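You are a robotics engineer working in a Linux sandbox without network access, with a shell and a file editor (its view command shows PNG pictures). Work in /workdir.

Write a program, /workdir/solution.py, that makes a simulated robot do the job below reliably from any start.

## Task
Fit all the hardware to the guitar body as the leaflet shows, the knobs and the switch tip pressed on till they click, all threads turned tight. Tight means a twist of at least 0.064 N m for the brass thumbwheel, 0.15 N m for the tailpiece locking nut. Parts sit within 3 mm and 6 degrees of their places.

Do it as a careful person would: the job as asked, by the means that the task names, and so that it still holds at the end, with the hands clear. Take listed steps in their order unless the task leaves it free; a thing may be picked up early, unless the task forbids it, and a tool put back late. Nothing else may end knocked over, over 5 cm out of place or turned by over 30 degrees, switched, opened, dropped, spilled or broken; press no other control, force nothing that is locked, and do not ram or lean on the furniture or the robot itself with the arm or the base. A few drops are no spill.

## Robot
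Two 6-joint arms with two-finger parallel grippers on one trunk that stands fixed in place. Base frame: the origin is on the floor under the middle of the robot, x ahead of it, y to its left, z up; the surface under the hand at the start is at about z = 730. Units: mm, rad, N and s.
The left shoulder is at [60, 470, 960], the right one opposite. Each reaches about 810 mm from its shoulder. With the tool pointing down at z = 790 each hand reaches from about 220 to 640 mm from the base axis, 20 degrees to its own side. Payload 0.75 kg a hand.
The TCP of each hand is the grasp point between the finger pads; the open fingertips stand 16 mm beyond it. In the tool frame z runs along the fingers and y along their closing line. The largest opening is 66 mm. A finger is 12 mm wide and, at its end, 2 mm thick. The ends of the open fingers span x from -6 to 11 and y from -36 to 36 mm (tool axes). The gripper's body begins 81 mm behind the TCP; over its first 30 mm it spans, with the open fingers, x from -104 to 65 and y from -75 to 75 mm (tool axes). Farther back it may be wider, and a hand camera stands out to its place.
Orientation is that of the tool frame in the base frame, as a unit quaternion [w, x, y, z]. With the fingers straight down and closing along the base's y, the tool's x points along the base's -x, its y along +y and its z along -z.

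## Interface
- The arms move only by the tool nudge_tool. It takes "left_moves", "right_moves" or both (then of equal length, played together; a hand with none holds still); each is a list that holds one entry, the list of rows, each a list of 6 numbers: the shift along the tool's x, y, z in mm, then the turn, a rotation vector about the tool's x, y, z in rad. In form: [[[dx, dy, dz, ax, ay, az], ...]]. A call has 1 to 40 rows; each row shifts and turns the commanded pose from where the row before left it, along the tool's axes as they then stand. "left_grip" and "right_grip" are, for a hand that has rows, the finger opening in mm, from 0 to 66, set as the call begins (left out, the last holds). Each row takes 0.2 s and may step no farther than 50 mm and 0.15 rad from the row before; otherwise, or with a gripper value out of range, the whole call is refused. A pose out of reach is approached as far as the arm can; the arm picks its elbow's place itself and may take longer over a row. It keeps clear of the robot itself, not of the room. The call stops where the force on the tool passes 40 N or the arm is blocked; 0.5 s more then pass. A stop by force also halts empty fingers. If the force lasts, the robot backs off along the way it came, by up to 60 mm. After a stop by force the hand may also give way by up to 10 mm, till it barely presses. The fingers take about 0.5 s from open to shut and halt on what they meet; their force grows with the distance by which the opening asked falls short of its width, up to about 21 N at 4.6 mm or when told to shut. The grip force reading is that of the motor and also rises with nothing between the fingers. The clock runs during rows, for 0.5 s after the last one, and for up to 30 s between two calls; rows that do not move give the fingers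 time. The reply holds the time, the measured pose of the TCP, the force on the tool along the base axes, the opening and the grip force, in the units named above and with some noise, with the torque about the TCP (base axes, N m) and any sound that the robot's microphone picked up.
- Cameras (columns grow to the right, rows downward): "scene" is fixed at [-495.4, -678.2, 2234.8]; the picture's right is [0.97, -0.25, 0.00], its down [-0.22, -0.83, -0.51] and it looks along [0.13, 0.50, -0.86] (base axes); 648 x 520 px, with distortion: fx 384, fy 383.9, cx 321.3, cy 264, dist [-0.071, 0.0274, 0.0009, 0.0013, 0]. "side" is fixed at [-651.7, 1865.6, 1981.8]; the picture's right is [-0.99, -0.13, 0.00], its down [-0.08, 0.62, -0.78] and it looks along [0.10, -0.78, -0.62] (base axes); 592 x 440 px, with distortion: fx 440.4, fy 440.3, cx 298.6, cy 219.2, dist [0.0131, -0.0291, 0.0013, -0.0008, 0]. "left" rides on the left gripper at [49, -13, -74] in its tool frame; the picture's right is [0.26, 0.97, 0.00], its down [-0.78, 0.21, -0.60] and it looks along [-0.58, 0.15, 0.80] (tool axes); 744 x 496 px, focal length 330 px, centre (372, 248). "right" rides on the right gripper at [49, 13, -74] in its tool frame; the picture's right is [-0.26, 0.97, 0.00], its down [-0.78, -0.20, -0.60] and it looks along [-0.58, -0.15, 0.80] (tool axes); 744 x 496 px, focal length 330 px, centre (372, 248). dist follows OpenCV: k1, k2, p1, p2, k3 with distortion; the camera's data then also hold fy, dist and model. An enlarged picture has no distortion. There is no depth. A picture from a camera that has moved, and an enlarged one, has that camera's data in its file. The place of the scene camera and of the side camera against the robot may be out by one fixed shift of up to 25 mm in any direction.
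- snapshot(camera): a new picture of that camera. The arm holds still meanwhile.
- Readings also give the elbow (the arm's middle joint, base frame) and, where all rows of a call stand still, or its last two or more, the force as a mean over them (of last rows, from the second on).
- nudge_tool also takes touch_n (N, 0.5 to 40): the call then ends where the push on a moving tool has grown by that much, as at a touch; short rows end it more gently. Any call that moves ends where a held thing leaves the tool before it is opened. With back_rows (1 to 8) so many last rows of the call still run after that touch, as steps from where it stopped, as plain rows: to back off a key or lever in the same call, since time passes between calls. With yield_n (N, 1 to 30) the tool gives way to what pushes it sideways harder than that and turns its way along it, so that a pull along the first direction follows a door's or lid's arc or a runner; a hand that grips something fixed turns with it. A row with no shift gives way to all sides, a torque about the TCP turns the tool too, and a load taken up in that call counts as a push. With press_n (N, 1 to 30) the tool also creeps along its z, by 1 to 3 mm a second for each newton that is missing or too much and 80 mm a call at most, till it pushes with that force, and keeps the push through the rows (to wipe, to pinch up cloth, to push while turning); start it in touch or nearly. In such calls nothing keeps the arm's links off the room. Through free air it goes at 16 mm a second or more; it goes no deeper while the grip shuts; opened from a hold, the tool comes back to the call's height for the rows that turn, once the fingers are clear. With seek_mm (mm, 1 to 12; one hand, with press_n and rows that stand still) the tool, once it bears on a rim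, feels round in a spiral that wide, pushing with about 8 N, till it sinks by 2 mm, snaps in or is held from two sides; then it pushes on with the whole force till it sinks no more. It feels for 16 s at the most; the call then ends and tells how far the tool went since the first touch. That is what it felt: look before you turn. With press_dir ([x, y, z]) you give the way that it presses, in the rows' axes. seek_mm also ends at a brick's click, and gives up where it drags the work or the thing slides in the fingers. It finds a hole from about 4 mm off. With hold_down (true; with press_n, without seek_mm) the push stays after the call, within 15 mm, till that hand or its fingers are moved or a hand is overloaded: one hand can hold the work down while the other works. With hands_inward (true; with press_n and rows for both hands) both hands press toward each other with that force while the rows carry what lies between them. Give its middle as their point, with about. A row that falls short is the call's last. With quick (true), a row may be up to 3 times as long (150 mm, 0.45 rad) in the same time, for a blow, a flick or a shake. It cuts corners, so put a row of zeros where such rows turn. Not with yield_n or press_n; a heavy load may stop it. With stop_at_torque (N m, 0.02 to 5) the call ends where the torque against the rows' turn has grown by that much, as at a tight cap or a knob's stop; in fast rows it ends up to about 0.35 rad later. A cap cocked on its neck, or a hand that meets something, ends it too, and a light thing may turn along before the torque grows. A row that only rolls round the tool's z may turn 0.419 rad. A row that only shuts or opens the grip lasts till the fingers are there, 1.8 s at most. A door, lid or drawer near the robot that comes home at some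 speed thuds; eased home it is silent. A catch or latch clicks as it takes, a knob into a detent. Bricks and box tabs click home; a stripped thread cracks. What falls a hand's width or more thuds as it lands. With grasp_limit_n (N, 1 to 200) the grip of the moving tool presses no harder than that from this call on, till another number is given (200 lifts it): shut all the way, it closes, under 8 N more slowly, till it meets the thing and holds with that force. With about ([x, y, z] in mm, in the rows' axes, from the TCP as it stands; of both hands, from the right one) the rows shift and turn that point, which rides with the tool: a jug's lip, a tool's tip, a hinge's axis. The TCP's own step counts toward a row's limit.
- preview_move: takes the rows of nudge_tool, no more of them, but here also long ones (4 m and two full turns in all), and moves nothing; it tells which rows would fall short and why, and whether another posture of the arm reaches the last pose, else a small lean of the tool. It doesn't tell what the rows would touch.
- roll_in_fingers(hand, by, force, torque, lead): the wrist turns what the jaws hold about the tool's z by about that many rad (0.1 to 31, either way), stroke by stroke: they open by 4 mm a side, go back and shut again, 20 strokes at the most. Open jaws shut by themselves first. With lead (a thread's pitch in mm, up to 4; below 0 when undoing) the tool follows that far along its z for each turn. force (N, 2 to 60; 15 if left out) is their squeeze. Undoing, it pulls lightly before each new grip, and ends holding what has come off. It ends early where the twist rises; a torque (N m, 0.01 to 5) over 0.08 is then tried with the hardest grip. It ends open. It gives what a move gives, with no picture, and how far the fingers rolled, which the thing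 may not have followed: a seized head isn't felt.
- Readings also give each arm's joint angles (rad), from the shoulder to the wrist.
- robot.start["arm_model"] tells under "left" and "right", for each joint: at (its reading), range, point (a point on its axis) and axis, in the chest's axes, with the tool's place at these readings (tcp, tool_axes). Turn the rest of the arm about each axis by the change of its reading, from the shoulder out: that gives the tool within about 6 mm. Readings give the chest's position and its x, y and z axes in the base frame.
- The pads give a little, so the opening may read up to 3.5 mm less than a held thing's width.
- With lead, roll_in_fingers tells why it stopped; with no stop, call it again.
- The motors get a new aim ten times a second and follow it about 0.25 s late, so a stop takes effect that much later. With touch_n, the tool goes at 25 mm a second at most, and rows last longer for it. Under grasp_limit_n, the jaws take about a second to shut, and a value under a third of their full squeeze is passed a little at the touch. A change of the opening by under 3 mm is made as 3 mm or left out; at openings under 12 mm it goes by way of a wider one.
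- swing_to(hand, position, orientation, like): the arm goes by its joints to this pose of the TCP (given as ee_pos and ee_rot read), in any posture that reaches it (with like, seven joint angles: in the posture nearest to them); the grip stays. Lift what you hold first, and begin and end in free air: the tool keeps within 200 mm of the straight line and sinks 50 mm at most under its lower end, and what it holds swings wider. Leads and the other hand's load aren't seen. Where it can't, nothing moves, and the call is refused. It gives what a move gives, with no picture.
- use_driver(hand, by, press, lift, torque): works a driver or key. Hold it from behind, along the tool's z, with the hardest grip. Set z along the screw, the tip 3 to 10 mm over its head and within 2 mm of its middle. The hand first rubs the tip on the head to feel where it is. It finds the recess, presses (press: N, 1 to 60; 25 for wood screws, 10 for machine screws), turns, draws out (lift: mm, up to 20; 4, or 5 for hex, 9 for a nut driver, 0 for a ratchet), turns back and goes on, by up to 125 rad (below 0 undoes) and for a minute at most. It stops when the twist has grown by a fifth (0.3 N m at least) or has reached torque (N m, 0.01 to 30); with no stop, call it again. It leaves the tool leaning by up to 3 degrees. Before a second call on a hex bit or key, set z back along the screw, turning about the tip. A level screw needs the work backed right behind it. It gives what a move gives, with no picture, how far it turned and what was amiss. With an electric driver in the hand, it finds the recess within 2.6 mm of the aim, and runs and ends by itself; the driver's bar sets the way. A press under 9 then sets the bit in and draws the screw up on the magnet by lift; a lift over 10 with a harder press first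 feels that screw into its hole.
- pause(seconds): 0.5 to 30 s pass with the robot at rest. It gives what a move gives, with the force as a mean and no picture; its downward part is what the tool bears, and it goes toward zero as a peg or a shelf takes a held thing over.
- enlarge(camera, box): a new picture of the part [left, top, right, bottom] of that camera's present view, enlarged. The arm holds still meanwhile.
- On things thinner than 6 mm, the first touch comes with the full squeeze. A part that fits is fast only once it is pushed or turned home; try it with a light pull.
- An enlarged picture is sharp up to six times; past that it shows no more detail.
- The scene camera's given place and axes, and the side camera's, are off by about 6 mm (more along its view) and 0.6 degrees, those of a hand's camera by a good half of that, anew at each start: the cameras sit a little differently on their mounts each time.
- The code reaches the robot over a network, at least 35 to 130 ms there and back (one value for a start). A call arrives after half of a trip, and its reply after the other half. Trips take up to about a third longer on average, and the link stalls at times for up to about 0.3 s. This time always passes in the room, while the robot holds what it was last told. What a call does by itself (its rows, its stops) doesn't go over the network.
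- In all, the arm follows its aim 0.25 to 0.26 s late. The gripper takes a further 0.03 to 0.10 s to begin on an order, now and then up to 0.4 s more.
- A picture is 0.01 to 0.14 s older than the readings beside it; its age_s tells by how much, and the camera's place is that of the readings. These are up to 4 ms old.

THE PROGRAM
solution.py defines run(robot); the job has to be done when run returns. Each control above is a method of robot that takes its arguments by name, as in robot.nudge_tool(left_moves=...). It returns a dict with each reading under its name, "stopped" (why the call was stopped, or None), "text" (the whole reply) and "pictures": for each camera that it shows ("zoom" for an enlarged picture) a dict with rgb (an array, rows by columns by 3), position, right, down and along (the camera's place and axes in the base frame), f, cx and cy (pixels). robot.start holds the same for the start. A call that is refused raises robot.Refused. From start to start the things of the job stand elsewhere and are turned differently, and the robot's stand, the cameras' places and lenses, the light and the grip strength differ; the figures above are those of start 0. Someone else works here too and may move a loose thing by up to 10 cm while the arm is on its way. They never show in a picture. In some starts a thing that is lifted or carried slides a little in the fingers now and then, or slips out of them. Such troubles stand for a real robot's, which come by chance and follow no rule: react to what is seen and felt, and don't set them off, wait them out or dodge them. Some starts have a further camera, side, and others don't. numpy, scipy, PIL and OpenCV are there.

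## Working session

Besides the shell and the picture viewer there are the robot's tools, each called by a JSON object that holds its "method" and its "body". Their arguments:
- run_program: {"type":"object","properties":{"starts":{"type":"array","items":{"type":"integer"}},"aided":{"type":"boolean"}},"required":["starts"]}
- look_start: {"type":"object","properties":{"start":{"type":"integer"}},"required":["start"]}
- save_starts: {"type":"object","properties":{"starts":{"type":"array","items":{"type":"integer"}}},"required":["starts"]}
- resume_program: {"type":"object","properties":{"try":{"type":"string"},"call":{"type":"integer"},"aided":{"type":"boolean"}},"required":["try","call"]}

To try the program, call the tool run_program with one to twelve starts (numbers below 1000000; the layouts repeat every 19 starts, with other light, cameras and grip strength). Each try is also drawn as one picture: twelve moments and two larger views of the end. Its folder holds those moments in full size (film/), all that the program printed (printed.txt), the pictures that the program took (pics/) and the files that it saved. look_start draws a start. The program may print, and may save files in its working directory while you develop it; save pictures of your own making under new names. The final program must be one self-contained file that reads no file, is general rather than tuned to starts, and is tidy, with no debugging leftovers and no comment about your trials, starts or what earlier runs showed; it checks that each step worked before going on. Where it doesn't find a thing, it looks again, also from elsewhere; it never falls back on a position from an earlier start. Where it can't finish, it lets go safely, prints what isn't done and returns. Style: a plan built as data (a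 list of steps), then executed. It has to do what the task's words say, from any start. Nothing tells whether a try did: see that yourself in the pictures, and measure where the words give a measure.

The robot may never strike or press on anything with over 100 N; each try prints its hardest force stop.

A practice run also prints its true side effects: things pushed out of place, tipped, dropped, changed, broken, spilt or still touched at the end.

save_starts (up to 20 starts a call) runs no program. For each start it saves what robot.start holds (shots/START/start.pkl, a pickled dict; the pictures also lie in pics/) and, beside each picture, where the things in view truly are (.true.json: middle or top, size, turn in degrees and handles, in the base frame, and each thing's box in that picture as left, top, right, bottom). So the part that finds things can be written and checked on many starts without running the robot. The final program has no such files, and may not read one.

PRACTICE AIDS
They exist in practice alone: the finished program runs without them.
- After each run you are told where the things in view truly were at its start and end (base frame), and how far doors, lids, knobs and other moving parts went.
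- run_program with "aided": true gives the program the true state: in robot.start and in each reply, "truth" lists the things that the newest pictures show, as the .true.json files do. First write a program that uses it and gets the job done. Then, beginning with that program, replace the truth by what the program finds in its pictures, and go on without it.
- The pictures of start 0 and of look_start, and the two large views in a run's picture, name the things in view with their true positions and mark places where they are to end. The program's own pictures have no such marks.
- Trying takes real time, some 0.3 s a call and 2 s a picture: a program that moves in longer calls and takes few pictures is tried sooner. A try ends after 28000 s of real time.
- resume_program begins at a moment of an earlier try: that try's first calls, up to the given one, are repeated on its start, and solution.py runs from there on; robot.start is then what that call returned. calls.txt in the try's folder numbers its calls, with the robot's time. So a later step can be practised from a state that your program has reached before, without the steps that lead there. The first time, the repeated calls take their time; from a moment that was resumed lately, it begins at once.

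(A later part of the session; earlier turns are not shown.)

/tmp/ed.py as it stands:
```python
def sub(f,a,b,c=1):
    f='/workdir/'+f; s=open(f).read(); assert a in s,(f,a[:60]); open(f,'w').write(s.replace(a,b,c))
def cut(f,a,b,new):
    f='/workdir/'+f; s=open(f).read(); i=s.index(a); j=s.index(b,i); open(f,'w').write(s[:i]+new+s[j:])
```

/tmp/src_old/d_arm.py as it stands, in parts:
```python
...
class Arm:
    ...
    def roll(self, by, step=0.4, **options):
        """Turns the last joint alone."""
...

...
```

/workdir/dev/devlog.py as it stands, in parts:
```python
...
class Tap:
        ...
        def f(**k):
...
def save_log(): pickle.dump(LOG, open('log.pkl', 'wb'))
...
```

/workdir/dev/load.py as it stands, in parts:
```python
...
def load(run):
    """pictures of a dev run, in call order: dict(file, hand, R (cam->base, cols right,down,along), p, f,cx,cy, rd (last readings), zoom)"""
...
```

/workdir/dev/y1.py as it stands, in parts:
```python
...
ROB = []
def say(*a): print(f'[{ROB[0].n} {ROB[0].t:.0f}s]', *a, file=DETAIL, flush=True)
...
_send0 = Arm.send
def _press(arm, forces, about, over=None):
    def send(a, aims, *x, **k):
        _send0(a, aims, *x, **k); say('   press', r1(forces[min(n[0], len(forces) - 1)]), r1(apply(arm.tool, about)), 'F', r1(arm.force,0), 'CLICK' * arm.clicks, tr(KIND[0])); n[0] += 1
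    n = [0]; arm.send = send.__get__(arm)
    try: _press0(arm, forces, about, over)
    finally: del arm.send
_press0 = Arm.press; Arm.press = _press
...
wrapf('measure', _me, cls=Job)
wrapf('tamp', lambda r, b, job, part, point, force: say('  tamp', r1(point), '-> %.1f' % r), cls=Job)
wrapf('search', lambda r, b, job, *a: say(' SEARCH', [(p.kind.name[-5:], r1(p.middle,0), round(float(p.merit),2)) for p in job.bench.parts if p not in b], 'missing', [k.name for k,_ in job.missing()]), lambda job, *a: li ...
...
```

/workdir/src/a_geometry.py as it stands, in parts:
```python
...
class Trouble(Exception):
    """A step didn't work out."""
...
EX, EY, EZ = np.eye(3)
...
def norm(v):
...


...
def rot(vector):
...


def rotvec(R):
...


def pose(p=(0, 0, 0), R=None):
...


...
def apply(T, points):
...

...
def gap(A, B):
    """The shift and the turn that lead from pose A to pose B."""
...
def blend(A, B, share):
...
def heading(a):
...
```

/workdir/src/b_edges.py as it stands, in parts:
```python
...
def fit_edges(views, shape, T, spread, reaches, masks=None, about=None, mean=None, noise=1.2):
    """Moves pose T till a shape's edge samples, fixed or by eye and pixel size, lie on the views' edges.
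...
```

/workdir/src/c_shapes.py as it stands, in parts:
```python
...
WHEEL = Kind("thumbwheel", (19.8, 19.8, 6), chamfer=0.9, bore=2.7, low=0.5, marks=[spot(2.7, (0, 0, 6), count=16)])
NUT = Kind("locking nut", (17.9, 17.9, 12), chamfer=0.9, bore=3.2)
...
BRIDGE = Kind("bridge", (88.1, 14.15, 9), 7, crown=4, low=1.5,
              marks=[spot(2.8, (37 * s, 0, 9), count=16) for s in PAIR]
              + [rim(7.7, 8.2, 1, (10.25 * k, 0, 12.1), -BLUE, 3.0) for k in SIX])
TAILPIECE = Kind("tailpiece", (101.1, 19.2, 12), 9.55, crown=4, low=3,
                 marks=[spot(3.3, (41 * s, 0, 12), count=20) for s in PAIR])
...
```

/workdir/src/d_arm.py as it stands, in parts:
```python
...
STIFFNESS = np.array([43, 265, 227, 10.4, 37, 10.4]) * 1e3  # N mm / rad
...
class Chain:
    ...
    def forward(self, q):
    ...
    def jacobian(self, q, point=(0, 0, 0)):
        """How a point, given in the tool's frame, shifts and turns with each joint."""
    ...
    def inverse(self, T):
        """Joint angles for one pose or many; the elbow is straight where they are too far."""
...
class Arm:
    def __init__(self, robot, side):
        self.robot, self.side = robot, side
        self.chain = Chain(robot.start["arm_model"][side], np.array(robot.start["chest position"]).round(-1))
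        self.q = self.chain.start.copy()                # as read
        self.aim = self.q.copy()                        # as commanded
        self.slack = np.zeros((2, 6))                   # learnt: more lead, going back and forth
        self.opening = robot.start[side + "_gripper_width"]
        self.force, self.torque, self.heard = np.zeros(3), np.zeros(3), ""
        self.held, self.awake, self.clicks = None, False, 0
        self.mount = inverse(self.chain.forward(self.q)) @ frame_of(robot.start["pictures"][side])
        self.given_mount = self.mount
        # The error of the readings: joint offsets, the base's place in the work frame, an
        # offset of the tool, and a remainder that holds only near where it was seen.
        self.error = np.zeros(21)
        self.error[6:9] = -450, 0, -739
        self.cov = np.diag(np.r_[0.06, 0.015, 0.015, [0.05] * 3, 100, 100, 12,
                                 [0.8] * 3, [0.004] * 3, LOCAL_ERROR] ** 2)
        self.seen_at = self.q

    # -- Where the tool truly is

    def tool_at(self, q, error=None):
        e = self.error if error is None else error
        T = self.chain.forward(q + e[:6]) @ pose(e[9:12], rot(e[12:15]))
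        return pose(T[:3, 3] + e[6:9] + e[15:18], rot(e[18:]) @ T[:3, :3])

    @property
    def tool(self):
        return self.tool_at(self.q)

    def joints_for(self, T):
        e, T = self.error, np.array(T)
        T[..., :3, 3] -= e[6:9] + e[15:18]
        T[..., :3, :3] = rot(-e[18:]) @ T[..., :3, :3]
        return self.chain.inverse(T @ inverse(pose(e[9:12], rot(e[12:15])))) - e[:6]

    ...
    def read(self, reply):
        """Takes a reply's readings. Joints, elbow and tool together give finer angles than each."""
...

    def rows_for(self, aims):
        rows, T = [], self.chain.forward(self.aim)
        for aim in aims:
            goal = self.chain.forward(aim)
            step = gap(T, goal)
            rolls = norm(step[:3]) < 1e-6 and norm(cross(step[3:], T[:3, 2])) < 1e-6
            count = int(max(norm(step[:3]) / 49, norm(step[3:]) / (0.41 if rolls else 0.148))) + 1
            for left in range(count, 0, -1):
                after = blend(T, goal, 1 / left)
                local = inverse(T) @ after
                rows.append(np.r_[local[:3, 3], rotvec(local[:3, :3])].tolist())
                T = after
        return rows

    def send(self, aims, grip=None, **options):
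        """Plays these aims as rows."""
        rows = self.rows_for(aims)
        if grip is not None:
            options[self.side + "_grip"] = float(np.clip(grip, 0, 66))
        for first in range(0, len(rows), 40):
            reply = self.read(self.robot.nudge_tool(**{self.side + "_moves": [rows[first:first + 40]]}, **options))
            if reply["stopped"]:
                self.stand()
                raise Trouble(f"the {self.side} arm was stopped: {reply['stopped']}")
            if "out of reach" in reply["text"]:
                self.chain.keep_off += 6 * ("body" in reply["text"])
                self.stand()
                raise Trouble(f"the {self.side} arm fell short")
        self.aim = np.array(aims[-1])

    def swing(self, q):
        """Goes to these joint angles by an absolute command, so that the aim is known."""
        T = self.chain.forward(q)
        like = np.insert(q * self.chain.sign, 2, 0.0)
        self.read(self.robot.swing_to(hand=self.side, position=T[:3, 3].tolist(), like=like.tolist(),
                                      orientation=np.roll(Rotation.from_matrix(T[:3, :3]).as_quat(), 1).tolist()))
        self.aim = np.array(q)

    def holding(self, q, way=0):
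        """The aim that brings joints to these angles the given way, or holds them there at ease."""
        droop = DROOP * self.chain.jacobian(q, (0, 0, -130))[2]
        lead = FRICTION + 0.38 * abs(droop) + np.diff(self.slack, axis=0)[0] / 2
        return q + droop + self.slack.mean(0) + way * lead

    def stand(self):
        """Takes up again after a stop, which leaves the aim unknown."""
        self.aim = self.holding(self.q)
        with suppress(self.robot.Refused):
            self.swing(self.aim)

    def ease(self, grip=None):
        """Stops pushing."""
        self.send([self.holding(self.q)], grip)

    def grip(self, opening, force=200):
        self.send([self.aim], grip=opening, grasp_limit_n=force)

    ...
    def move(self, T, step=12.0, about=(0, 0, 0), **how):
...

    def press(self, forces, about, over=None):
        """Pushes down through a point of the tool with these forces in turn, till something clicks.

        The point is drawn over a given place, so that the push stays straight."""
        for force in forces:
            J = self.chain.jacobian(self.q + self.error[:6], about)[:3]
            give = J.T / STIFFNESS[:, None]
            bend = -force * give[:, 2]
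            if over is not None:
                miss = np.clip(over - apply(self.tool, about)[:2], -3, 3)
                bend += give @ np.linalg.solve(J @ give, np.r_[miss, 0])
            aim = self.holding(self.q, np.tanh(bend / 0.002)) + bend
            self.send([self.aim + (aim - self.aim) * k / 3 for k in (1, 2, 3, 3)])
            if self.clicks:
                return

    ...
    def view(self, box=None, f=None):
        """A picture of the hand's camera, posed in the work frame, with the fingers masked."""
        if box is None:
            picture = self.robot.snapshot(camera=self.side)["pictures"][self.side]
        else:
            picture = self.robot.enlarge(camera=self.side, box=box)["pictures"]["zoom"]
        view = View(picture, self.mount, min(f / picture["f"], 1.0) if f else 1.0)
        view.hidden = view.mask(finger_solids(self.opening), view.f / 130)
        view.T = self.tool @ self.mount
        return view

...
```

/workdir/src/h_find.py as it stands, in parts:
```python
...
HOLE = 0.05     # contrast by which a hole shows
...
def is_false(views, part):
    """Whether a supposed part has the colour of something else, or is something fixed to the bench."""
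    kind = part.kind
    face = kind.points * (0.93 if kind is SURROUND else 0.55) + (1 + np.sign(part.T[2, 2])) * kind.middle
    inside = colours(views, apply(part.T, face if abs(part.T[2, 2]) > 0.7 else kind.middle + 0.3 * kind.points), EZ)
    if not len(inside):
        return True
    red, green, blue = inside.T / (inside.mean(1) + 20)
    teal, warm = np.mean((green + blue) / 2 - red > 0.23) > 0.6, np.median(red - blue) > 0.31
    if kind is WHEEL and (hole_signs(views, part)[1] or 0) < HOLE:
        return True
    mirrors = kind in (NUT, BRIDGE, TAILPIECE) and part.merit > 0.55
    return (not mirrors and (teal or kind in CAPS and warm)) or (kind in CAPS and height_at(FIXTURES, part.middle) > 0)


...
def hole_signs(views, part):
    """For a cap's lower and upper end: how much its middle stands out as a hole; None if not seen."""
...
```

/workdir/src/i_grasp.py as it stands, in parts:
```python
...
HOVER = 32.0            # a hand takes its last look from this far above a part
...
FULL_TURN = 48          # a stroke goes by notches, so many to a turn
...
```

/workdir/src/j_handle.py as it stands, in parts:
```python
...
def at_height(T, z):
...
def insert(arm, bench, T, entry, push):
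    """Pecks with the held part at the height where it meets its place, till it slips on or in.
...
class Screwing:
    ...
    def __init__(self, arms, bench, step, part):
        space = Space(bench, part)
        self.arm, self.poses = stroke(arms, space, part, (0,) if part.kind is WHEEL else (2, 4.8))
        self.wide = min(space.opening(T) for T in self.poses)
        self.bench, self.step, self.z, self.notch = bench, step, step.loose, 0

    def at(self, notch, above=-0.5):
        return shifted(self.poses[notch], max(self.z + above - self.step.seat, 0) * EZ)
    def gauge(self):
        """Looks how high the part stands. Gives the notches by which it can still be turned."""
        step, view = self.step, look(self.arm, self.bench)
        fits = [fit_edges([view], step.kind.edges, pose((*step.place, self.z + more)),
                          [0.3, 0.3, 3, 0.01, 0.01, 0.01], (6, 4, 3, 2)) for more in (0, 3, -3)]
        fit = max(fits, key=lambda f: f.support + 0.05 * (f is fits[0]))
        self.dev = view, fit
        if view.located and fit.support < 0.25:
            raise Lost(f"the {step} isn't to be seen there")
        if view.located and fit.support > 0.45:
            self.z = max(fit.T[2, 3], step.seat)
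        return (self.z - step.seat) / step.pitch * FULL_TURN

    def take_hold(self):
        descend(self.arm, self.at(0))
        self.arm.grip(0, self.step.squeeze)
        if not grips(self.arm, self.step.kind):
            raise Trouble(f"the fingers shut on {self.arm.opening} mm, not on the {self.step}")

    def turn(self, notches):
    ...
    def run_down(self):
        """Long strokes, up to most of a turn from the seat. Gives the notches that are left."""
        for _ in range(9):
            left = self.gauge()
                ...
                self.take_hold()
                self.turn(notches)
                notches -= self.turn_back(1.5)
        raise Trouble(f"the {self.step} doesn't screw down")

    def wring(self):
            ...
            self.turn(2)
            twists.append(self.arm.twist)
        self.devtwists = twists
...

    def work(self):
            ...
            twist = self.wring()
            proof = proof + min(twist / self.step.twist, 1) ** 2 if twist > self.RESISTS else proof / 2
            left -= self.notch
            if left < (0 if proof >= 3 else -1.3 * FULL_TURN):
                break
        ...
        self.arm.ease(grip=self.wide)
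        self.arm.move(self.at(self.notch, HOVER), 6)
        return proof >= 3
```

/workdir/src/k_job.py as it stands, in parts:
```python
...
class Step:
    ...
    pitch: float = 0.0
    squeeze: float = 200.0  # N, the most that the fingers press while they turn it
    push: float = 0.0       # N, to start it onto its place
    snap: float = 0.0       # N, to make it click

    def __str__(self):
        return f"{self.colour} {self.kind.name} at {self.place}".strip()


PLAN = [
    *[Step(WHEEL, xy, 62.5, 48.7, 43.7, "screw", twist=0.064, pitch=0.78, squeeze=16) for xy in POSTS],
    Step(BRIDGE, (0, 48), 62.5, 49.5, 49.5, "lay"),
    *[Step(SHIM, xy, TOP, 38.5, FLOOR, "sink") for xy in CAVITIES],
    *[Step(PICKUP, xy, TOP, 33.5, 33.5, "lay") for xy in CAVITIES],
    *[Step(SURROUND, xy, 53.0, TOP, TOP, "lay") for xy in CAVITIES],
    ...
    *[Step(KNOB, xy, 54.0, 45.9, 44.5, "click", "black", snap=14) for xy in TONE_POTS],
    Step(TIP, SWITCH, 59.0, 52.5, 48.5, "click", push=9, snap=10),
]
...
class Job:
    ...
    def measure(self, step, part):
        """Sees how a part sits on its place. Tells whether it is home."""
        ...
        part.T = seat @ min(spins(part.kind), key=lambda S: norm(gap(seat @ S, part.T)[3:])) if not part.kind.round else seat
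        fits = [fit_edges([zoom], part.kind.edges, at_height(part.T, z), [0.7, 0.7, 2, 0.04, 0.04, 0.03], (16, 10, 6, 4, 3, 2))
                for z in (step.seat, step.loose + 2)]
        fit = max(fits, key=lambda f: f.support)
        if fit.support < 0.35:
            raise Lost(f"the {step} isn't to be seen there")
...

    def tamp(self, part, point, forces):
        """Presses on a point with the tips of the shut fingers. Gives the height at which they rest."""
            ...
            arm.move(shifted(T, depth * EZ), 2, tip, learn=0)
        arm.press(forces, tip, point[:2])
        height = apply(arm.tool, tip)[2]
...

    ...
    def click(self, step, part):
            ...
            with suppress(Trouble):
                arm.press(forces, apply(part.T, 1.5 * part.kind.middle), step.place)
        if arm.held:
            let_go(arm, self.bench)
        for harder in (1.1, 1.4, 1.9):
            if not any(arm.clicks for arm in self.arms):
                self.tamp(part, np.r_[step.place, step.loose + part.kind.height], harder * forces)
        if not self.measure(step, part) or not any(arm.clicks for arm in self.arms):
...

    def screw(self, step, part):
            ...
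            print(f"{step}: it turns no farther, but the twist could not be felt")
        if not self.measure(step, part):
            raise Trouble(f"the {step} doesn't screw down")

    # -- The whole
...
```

View /tmp/m.png

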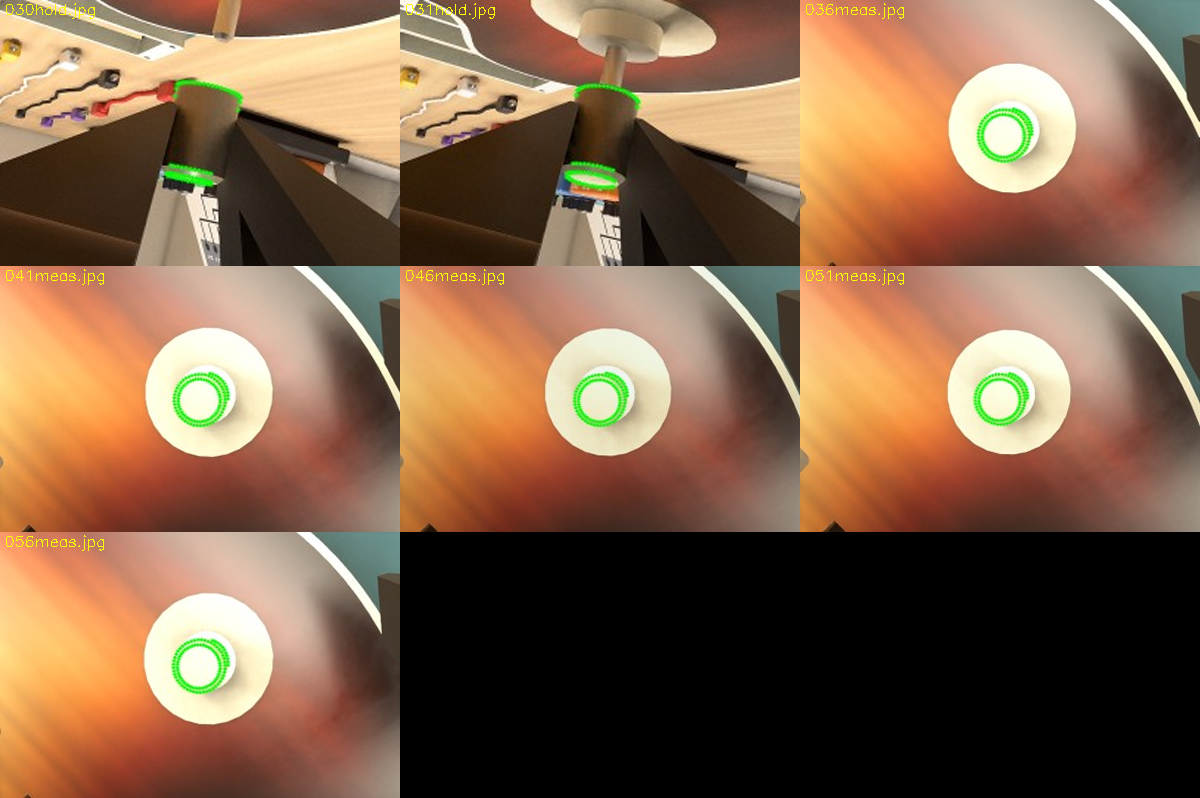

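```bash
cd /workdir; for s in 028_start155 028_start159; do awk '/STEP white/{exit} /INSERT/{f=1} f' runs/$s/detail.txt | grep -v "look\|reach" | cut -c1-125 | head -42; echo; done
```

```text
[93 229s]  INSERT tilt -44
[99 242s]   hold [-0.0, 0.1, 0.2] [-0.3, 0.1, -0.2] sup 0.77 w 9.7 p 38 [90.2, -132.7, 68.9] T[90.0, -133.0, 68.5] t1
[100 244s]    bring [88.0, -134.0, 62.0] miss [-0.9, 0.3, -1.7] z 60.3 Fz 2  T[87.0, -134.0, 60.5] t1
[101 245s]    bring [88.0, -134.0, 55.8] miss [0.1, 0.5, 1.5] z 57.3 Fz 6  T[88.0, -134.0, 57.5] t0
[102 247s]    press 9 [87.5, -134.9, 54.9] F [10.0, 7.0, 9.0]  T[88.0, -134.0, 54.5] t4
[103 248s]    bring [88.0, -134.0, 52.0] miss [-0.2, -0.4, 2.3] z 54.3 Fz 8  T[88.0, -134.0, 54.5] t5
[104 248s]   hold [0.9, -0.1, 0.5] [0.3, 4.9, 0.2] sup 0.78 w 9.7 p 39 [88.2, -133.6, 54.6] T[88.0, -134.0, 54.5] t5
[105 250s]    bring [88.0, -134.0, 50.6] miss [0.1, 0.3, 3.8] z 54.3 Fz 8  T[88.0, -134.0, 54.5] t0
[106 252s]    press 9 [88.1, -134.4, 53.0] F [12.0, 7.0, 11.0]  T[88.0, -134.0, 52.5] t2
[117 280s]    press 16 [88.2, -134.8, 68.1] F [9.0, 5.0, 18.0]  T[87.0, -134.0, 52.5] t7
[119 283s]   tamp [88.0, -134.0, 67.5] 16 -> 68.1
[127 306s]    press 24 [88.0, -136.8, 68.4] F [0.0, 2.0, 21.0]  T[87.0, -134.0, 53.5] t10
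[129 309s]   tamp [88.0, -134.0, 67.5] 24 -> 68.4
[137 319s]    press 32 [86.9, -136.3, 67.6] F [2.0, 4.0, 29.0]  T[87.0, -134.0, 52.5] t10
[139 322s]   tamp [88.0, -134.0, 67.5] 32 -> 67.6
[142 324s]   measure [-0.2, 0.1, 3.3] [0.9, -1.8, -0.0] sup 0.89 True p 44 T[88.0, -134.0, 52.5] t2
[142 324s] RECOVER the switch tip at (88, -134) doesn't click home
[143 325s] STEP switch tip at (88, -134)
[150 334s]    HEARD : snap
[150 334s]    press 16 [86.4, -136.7, 63.4] F [-0.0, 1.0, 16.0] CLICK T[88.0, -134.0, 48.5] t15
[152 337s]   tamp [88.0, -134.0, 67.5] 16 -> 63.4
[155 338s]   measure [-0.1, 0.1, -0.4] [1.3, -0.9, -0.0] sup 0.76 True p 47 T[88.0, -134.0, 48.5] t2

[64 179s]  INSERT tilt 56
[69 188s]   hold [0.3, -0.3, -0.5] [-0.1, -0.3, 0.1] sup 0.70 w 9.7 p 30 [88.4, -134.1, 72.2] T-
[70 190s]    bring [88.0, -134.0, 62.0] miss [0.6, -0.2, 1.5] z 63.5 Fz 5  T-
[71 192s]    bring [88.0, -134.0, 55.8] miss [0.5, -0.6, 3.0] z 58.8 Fz 5  T-
[72 194s]    press 9 [87.7, -133.1, 55.0] F [5.0, -6.0, 9.0]  T-
[73 195s]    bring [88.0, -134.0, 52.0] miss [0.1, 0.8, 2.3] z 54.3 Fz 5  T-
[74 195s]   hold [-1.3, 0.3, 1.8] [-0.1, -4.5, 0.2] sup 0.87 w 9.7 p 31 [89.0, -135.3, 54.3] T-
[75 197s]    bring [88.0, -134.0, 50.3] miss [0.2, -1.7, 4.2] z 54.5 Fz 3  T-
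[76 199s]    press 9 [88.6, -135.0, 53.5] F [14.0, -13.0, 8.0]  T-
[87 222s]    press 16 [87.8, -135.1, 67.8] F [9.0, 9.0, 18.0]  T-
[89 225s]   tamp [88.0, -134.0, 67.5] 16 -> 67.8
[96 234s]    press 24 [87.7, -135.7, 67.4] F [17.0, 16.0, 23.0]  T-
[98 237s]   tamp [88.0, -134.0, 67.5] 24 -> 67.4
[106 247s]    press 32 [89.0, -134.8, 67.6] F [10.0, 12.0, 30.0]  T-
[108 250s]   tamp [88.0, -134.0, 67.5] 32 -> 67.6
[111 251s]   measure [-0.2, -0.0, 2.8] [-0.2, -0.0, 0.0] sup 0.68 True p 36 T-
[111 251s] RECOVER the switch tip at (88, -134) doesn't click home
[112 252s] STEP switch tip at (88, -134)
[119 261s]    press 16 [88.2, -135.4, 67.7] F [4.0, 5.0, 17.0]  T-
[121 264s]   tamp [88.0, -134.0, 67.5] 16 -> 67.7
[128 273s]    press 24 [89.1, -135.1, 67.9] F [5.0, 7.0, 25.0]  T-
[130 276s]   tamp [88.0, -134.0, 67.5] 24 -> 67.9
[137 285s]    press 32 [87.0, -136.0, 66.5] F [0.0, 3.0, 29.0]  T-
[139 288s]   tamp [88.0, -134.0, 67.5] 32 -> 66.5
[142 289s]   measure [-0.3, -0.0, 1.4] [0.7, 3.1, -0.0] sup 0.67 True p 41 T-
[142 289s] RECOVER the switch tip at (88, -134) doesn't click home
[143 290s] STEP switch tip at (88, -134)
[152 301s]    press 16 [88.3, -135.0, 66.4] F [13.0, 13.0, 17.0]  T-
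[154 304s]   tamp [88.0, -134.0, 67.5] 16 -> 66.4
[161 312s]    press 24 [87.6, -134.6, 65.3] F [9.0, 10.0, 22.0]  T-
[162 314s]    HEARD : snap
[163 316s]   tamp [88.0, -134.0, 67.5] 24 -> 65.3
[166 317s]   measure [-0.1, -0.0, 1.1] [0.4, 2.9, -0.0] sup 0.68 True p 45 T-
```

```bash
cd /workdir
cat > /tmp/e3.py <<'EOF'
import sys; sys.path.insert(0,'/tmp')
from ed import *
a='src/d_arm.py'
cut(a,'    def rows_for(self, aims):','    def holding(self','''    def rows_for(self, aims):
        """Rows that lead through these aims. What rounding leaves out of one row goes into the next."""
        rows = []
        for aim in aims:
            goal = self.chain.forward(aim)
            step = gap(self.command, goal)
            count = int(max(norm(step[:3]) / 49, norm(step[3:]) / 0.148)) + 1
            for left in range(count, 0, -1):
                local = inverse(self.command) @ blend(self.command, goal, 1 / left)
                row = np.r_[local[:3, 3].round(1), rotvec(local[:3, :3]).round(4)]
                row *= norm(step[:3]) > 0.09 or norm(step[3:]) > 1e-4
                self.command = self.command @ pose(row[:3], rot(row[3:]))
                rows.append(row.tolist())
        return rows

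    def call(self, control, **arguments):
        try:
            return getattr(self.robot, control)(**arguments)
        except self.robot.Refused as refusal:
            raise Trouble(f"{control} was refused: {refusal}") from None

    def send(self, aims, grip=None):
        """Plays these aims as rows."""
        rows = self.rows_for(aims)
        options = {} if grip is None else {self.side + "_grip": float(np.clip(grip, 0, 66))}
        try:
            for first in range(0, len(rows), 40):
                reply = self.read(self.call("nudge_tool", **{self.side + "_moves": [rows[first:first + 40]]}, **options))
                if reply["stopped"]:
                    raise Trouble(f"the {self.side} arm was stopped: {reply['stopped']}")
                if "out of reach" in reply["text"]:
                    self.chain.keep_off += 6 * ("body" in reply["text"])
                    raise Trouble(f"the {self.side} arm fell short")
        except Trouble:
            self.stand()
            raise
        self.aim = np.array(aims[-1])

    def swing(self, q):
        """Goes to these joint angles by an absolute command, so that the aim is known."""
        T = self.chain.forward(q)
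        like = np.insert(q * self.chain.sign, 2, 0.0)
        self.read(self.call("swing_to", hand=self.side, position=T[:3, 3].tolist(), like=like.tolist(),
                            orientation=np.roll(Rotation.from_matrix(T[:3, :3]).as_quat(), 1).tolist()))
        self.aim, self.command = np.array(q), T

''')
cut(a,'        self.aim = self.holding(self.q)\n        with suppress','    def ease(','''        self.aim, self.command = self.q, self.chain.forward(self.q)
        with suppress(Trouble):
            self.swing(self.holding(self.q))

''')
sub(a,'''    def grip(self, opening, force=200):
        self.send([self.aim], grip=opening, grasp_limit_n=force)''','''    def grip(self, opening):
        self.send([self.aim], opening)''')
sub(a,'''        self.slack = np.zeros((2, 6)) ''','''        self.command = self.chain.forward(self.aim)
        self.slack = np.zeros((2, 6)) ''')
sub(a,'self.robot.snapshot(camera=self.side)','self.call("snapshot", camera=self.side)')
sub(a,'self.robot.enlarge(camera=self.side, box=box)','self.call("enlarge", camera=self.side, box=box)')
cut(a,'    def press(self','    @property\n    def twist','''    def press(self, forces, about, over=None, sway=0.0):
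        """Pushes down through a point of the tool with these forces in turn, till something clicks.

        The point is drawn over a given place, so that the push stays straight. With sway, the
        push leans round in a circle, which works a tight part down where it would jam."""
        leans = [0 * EZ] + list(sway * heading(np.arange(12 if sway else 0) * np.pi / 4)) + [0 * EZ]
        for force in forces:
            J = self.chain.jacobian(self.q + self.error[:6], about)[:3]
            give = J.T / STIFFNESS[:, None]
            bends = force * (np.array(leans) - EZ) @ give.T
            if over is not None:
                miss = np.clip(over - apply(self.tool, about)[:2], -3, 3)
                bends += give @ np.linalg.solve(J @ give, np.r_[miss, 0])
            aims = self.holding(self.q, np.tanh(bends / 0.002)) + bends
            self.send([*np.linspace(self.aim, aims[0], 4)[1:3], *aims])
            if self.clicks:
                return

''')
j='src/j_handle.py'
sub(j,'self.arm.grip(0, self.step.squeeze)','self.arm.grip(0)')
sub(j,'''        self.bench, self.step, self.z, self.notch = bench, step, step.loose, 0
''','''        self.bench, self.step, self.z, self.notch = bench, step, step.loose, 0
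        self.idle = [0.0] * 8       # the twists that are read while the part turns freely
''')
cut(j,'        fits = [fit_edges([view], step.kind.edges, pose((*step.place, self.z + more))','        self.dev = view, fit','''        fits = [fit_edges([view], step.kind.edges, pose((*step.place, z)), [0.3, 0.3, 3, 0.01, 0.01, 0.01], (6, 4, 3, 2))
                for z in np.r_[self.z, np.linspace(step.seat, step.loose, 4)]]
        fit = max(fits, key=lambda f: f.support + 0.03 * (f is fits[0]))
''')
sub(j,'''                self.turn(notches)
''','''                self.turn(notches)
                self.idle.append(self.arm.twist)
''')
sub(j,'twists.append(self.arm.twist)','twists.append(self.arm.twist - np.mean(self.idle))')
sub(j,'min(twist / self.step.twist, 1) ** 2','min(twist / (1.35 * self.step.twist), 1) ** 2')
sub(j,'''(0 if proof >= 3 else -1.3 * FULL_TURN)''','''(0 if proof >= 4 else -1.5 * FULL_TURN)''')
sub(j,'''        self.arm.move(self.at(self.notch, HOVER), 6)
        return proof >= 3''','''        self.arm.move(self.at(self.notch, 16), 6)
        if self.gauge() > FULL_TURN:
            raise Trouble(f"the {self.step} stops short of its seat")
        return proof >= 4''')
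k='src/k_job.py'
sub(k,'''    squeeze: float = 200.0  # N, the most that the fingers press while they turn it
''','')
sub(k,', squeeze=16','')
sub(k,'''    snap: float = 0.0       # N, to make it click
''','''    snap: float = 0.0       # N, to make it click
    sway: float = 0.0       # how far the push leans round
''')
sub(k,'push=9, snap=10)','push=9, snap=11, sway=0.25)')
sub(k,'''        if not self.measure(step, part):
            raise Trouble(f"the {step} doesn't screw down")
''','')
sub(k,'def tamp(self, part, point, forces):','def tamp(self, part, point, forces, sway=0.0):')
sub(k,'arm.press(forces, tip, point[:2])','arm.press(forces, tip, point[:2], sway)')
sub(k,'1.5 * part.kind.middle), step.place)','1.5 * part.kind.middle), step.place, step.sway)')
sub(k,'harder * forces)','harder * forces, step.sway)')
sub(k,'(1.1, 1.4, 1.9)','(1.1, 1.3, 1.7)')
cut(k,'        fits = [fit_edges([zoom], part.kind.edges, at_height','        if fit.support < 0.35','''        fits = [fit_edges([zoom], part.kind.edges, at_height(part.T, z), [0.7, 0.7, rise, lean, lean, 0.03], (16, 10, 6, 4, 3, 2))
                for z, rise, lean in ((step.seat, 0.3, 0.006), (step.seat, 2, 0.04), (step.loose + 2, 2, 0.04))]
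        fit = max(fits, key=lambda f: f.support + 0.06 * (f is fits[0]))
''')
h='src/h_find.py'
sub(h,'''    if kind is WHEEL and (hole_signs(views, part)[1] or 0) < HOLE:
        return True
    mirrors = kind in (NUT, BRIDGE, TAILPIECE) and part.merit > 0.55
''','''    holes = [sign or 0 for sign in hole_signs(views, part)] if kind in (WHEEL, NUT) else [0, 0]
    if kind is WHEEL and holes[1] < HOLE:
        return True
    mirrors = kind in (NUT, BRIDGE, TAILPIECE) and (part.merit > 0.55 or max(holes) > 4 * HOLE)
''')
y='dev/y1.py'
sub(y,'def _press(arm, forces, about, over=None):','def _press(arm, forces, about, *more):')
sub(y,'_press0(arm, forces, about, over)','_press0(arm, forces, about, *more)')
sub(y,"lambda r, b, job, part, point, force: say('  tamp'","lambda r, b, job, part, point, *force: say('  tamp'")
EOF
python3 /tmp/e3.py; cat > dev/x10.py <<'EOF'
def resume(robot, path):
    r = Tap(robot); ROB.append(r)
    class U(pickle.Unpickler):
        def persistent_load(s, i): return r if i[0] == 'robot' else globals()[i[1]]
    job = U(open(path, 'rb')).load()
    for arm in job.arms:
        arm.read(robot.start); arm.command = getattr(arm, 'command', None)
        if arm.command is None: arm.stand()
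    return job
def run(robot):
    job = resume(robot, '/workdir/runs/030_start159/state135.pkl')
    try: job.fit(PLAN[16])
    except Exception: traceback.print_exc(limit=-3, file=__import__('sys').stdout)
    save_log()
EOF
dev/build.sh y1.py x10.py
```

```text
2233 solution.py
```

{"method": "resume_program", "body": {"try": "runs/030_start159", "call": 135, "aided": true}}

```text
start 159: the program ran to its end; ended at 300 s after 15 calls; force stops 0; side effects: none; picture: runs/031_start159/film.png
truly, at the start (base frame, mm): maple pickup shim middle [451.0, -140.0, 743.0], turned 79.0 degrees; nickel pickup middle [461.0, -302.0, 740.0], turned -82.0 degrees; pickup surround middle [550.0, -158.0, 750.0], turned -90.0 degrees; maple pickup shim middle [339.0, -188.0, 743.0], turned 170.0 degrees; nickel pickup middle [440.0, -234.0, 749.0], turned -90.0 degrees; pickup surround middle [550.0, -234.0, 750.0], turned -90.0 degrees; six-saddle bridge middle [532.0, 390.0, 752.0], turned 0.0 degrees; tailpiece bar middle [578.0, 390.0, 754.0], turned 0.0 degrees; brass thumbwheel middle [482.0, 440.0, 749.0], turned 90.0 degrees; tailpiece locking nut middle [440.0, 486.0, 739.0], turned 2.0 degrees; brass thumbwheel middle [482.0, 388.0, 749.0], turned 90.0 degrees; tailpiece locking nut middle [430.0, 405.0, 745.0], turned 69.0 degrees; white volume knob middle [371.0, 336.0, 746.0], turned -138.0 degrees; white volume knob middle [285.0, 399.0, 746.0], turned 143.0 degrees; black tone knob middle [270.0, 154.0, 742.0], turned -17.0 degrees; black tone knob middle [317.0, 329.0, 746.0], turned 69.0 degrees
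truly, at the end (base frame, mm): maple pickup shim middle [451.0, -140.0, 743.0], turned 79.0 degrees; nickel pickup middle [461.0, -302.0, 740.0], turned -82.0 degrees; pickup surround middle [550.0, -158.0, 750.0], turned -90.0 degrees; maple pickup shim middle [339.0, -188.0, 743.0], turned 170.0 degrees; nickel pickup middle [440.0, -234.0, 749.0], turned -90.0 degrees; pickup surround middle [550.0, -234.0, 750.0], turned -90.0 degrees; six-saddle bridge middle [532.0, 390.0, 752.0], turned 0.0 degrees; tailpiece bar middle [578.0, 390.0, 754.0], turned 0.0 degrees; brass thumbwheel middle [482.0, 440.0, 749.0], turned 90.0 degrees; tailpiece locking nut middle [440.0, 486.0, 739.0], turned 2.0 degrees; brass thumbwheel middle [482.0, 388.0, 749.0], turned 90.0 degrees; tailpiece locking nut middle [430.0, 405.0, 745.0], turned 69.0 degrees; white volume knob middle [371.0, 336.0, 746.0], turned -138.0 degrees; white volume knob middle [285.0, 399.0, 746.0], turned 143.0 degrees; black tone knob middle [270.0, 154.0, 742.0], turned -17.0 degrees; black tone knob middle [317.0, 329.0, 746.0], turned 69.0 degrees
```

```bash
cd /workdir; cat runs/031_start159/detail.txt | cut -c1-140
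```

```text
[2 280s] STEP switch tip at (88, -134)
[5 282s]   look r p 1 sup 1.00 n 241 [0.3, 0.1, 0.0] sd [0.09, 0.13, 0.16] 
[6 284s]   reach [-0.5, -0.2, -1.2] n 1
[9 291s]    press 7.3 [87.1, -137.3, 67.3] F [-8.0, -7.0, 11.0]  T-
[10 295s]    HEARD : snap
[10 295s]    press 10.3 [77.0, -143.3, 44.2] F [-5.0, -4.0, 5.0] CLICK T-
[12 299s]   tamp [88.0, -134.0, 67.5] -> 44.2
[14 300s]   look r p 2 sup 1.00 n 372 [-0.3, -0.1, -0.0] sd [0.1, 0.11, 0.11] 
[15 300s]   measure [-0.2, 0.0, 0.6] [0.3, 2.1, 0.0] sup 0.92 True p 3 T-
```

```bash
cd /workdir; grep -n "STEP\|PICK\|STAGE\|INSERT\|RECOVER\|SEARCH\|measure\|tamp" runs/030_start93/detail.txt | cut -c1-170; awk '/STEP surround at \(0, 0\)/{f=1} f' runs/030_start93/detail.txt | head -12 | cut -c1-170
```

```text
1:[2 4s] STEP shim at (0, 0)
23:[46 128s]  SEARCH [('knob', [-126.0, 251.0, 7.0], 0.87), ('wheel', [33.0, 340.0, 11.0], 0.84), ('piece', [129.0, 290.0, 13.0], 0.83), ('wheel', [33.0, 288.0, 10.0], 0.
33:[65 164s]  SEARCH [('ickup', [-9.0, -258.0, 11.0], 1.0), ('round', [101.0, -334.0, 12.0], 0.97), ('round', [101.0, -258.0, 11.0], 0.96), ('ickup', [13.0, -404.0, 1.0],
77:[161 402s]  SEARCH [('shim', [-157.0, -385.0, 2.0], 0.83)] missing []
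78:[161 402s]  PICK shim [-109.9, -258.0, 4.4] right tilt -15 cost 5.5
84:[172 427s]  STAGE [-77.0, -104.0, 42.0] [0.0, 0.0, 1.0] tilt -15
89:[185 457s]  PICK shim [-78.6, -103.8, 45.8] left tilt -20 cost 3.0
95:[195 471s]  INSERT tilt -20
126:[239 529s]   tamp [0.0, 0.0, 33.5] -> 34.4
127:[239 529s] STEP shim at (0, -90)
128:[242 544s]  PICK shim [-156.8, -385.0, 2.1] right tilt -35 cost 5.2
134:[256 562s]  INSERT tilt -40
145:[282 602s]   tamp [0.0, -90.0, 33.5] -> 35.1
149:[296 631s]   tamp [20.0, -90.0, 33.5] -> 35.2
153:[310 660s]   tamp [-20.0, -90.0, 33.5] -> 34.8
157:[323 678s]   tamp [0.0, -90.0, 33.5] -> 34.8
158:[323 678s] STEP pickup at (0, 0)
159:[323 678s]  PICK pickup [-9.2, -258.0, 10.5] right tilt -15 cost 4.9
165:[336 696s]  STAGE [-77.0, -104.0, 42.0] [0.0, 0.0, 1.0] tilt -15
170:[348 725s]  PICK pickup [-77.3, -104.1, 51.8] left tilt -20 cost 2.5
176:[361 742s]  INSERT tilt -20
187:[380 770s]   measure [0.4, -0.7, 0.3] [0.2, -0.0, 0.0] sup 1.00 True p 129 T[0.0, -1.0, 33.9] t0
188:[380 770s] STEP pickup at (0, -90)
189:[382 783s]  PICK pickup [13.1, -403.7, 1.1] right tilt -40 cost 4.7
192:[386 792s] RECOVER the pickup isn't at [  13. -404.    1.]
193:[388 794s] STEP pickup at (0, -90)
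196:[392 799s]  SEARCH [('ickup', [-49.0, -466.0, 1.0], 0.8)] missing []
197:[392 799s]  PICK pickup [-48.9, -466.2, 0.5] right tilt -40 cost 4.8
203:[405 829s]  INSERT tilt -40
213:[423 858s]   measure [-0.6, -0.6, 0.4] [0.1, 0.1, 0.3] sup 1.00 True p 141 T[-1.0, -91.0, 33.9] t0
214:[423 858s] STEP surround at (0, 0)
215:[423 858s]  PICK surround [101.0, -258.2, 11.5] right tilt -25 cost 6.1
221:[438 878s] RECOVER the surround can't be put down as it is held
222:[438 878s] STEP surround at (0, 0)
227:[447 889s]  SEARCH [('round', [95.0, -260.0, 12.0], 0.91)] missing []
228:[447 889s]  PICK surround [95.1, -260.3, 11.5] right tilt -25 cost 5.7
234:[462 918s] RECOVER the surround can't be put down as it is held
235:[462 918s] STEP surround at (0, 0)
240:[471 929s]  SEARCH [('round', [89.0, -263.0, 8.0], 0.91)] missing []
241:[471 929s]  PICK surround [88.8, -262.9, 8.0] right tilt -26 cost 5.9
247:[482 951s]  STAGE [-77.0, -104.0, 42.0] [0.0, 0.0, 1.0] tilt -26
252:[495 981s]  PICK surround [-77.1, -104.1, 46.0] left tilt -20 cost 2.5
258:[506 997s]  INSERT tilt -20
270:[526 1026s]   measure [1.0, -0.7, 0.3] [-0.0, 0.1, -0.4] sup 0.79 True p 168 T[1.0, -1.0, 42.0] t0
271:[526 1026s] STEP surround at (0, -90)
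272:[528 1036s]  PICK surround [100.9, -334.1, 11.6] right tilt -40 cost 4.3
278:[539 1056s]  INSERT tilt -40
290:[558 1079s]   measure [0.7, 0.5, 0.3] [-0.0, 0.1, 0.0] sup 0.72 True p 176 T[0.0, -90.0, 42.0] t0
[423 858s] STEP surround at (0, 0)
[423 858s]  PICK surround [101.0, -258.2, 11.5] right tilt -25 cost 6.1
[427 865s]   look r p 142 sup 0.97 n 94 [-0.1, -0.3, -0.1] sd [0.16, 0.23, 0.12] 
[428 865s]   seen surround [101.0, -258.0, 11.4] [0.0, 0.0, 1.0] merit 1.00 p 143
[430 868s]   reach [-1.6, -1.0, -3.9] n 2
[435 874s]   reach [-2.7, -1.0, -6.0] n 4
[438 878s]   hold [0.8, 0.0, -0.7] [0.0, 0.1, -0.4] sup 1.00 w 44.9 p 144 [97.5, -260.5, 23.2] T[98.0, -260.0, 23.0] t1
[438 878s] RECOVER the surround can't be put down as it is held
[438 878s] STEP surround at (0, 0)
[441 882s]   look r p 145 sup 0.97 n 130 [0.4, -0.2, 0.2] sd [0.4, 0.35, 0.25] 
[443 884s]   look r p 146 sup 0.91 n 174 [-0.2, 0.4, -0.1] sd [0.22, 0.29, 0.13] 
[445 887s]   look r p 147 sup 0.99 n 81 [-0.0, -0.2, 0.1] sd [0.68, 0.35, 0.37] 
```

```bash
cd /workdir; wc -l src/*.py dev/y1.py; cat dev/build.sh
```

```text
   117 src/a_geometry.py
   195 src/b_edges.py
   179 src/c_shapes.py
   326 src/d_arm.py
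    81 src/e_bench.py
    76 src/f_sight.py
   123 src/g_travel.py
   241 src/h_find.py
   181 src/i_grasp.py
   256 src/j_handle.py
   277 src/k_job.py
   106 dev/y1.py
  2158 total
#!/bin/bash
# build.sh [dev scripts]: concatenates src (+ dev logging + scripts) into solution.py
cd /workdir
if [ -n "$1" ]; then (cat src/*.py dev/devlog.py; cd dev; cat "$@") > solution.py; else cat src/*.py > solution.py; fi
python3 -m py_compile solution.py && wc -l solution.py
```

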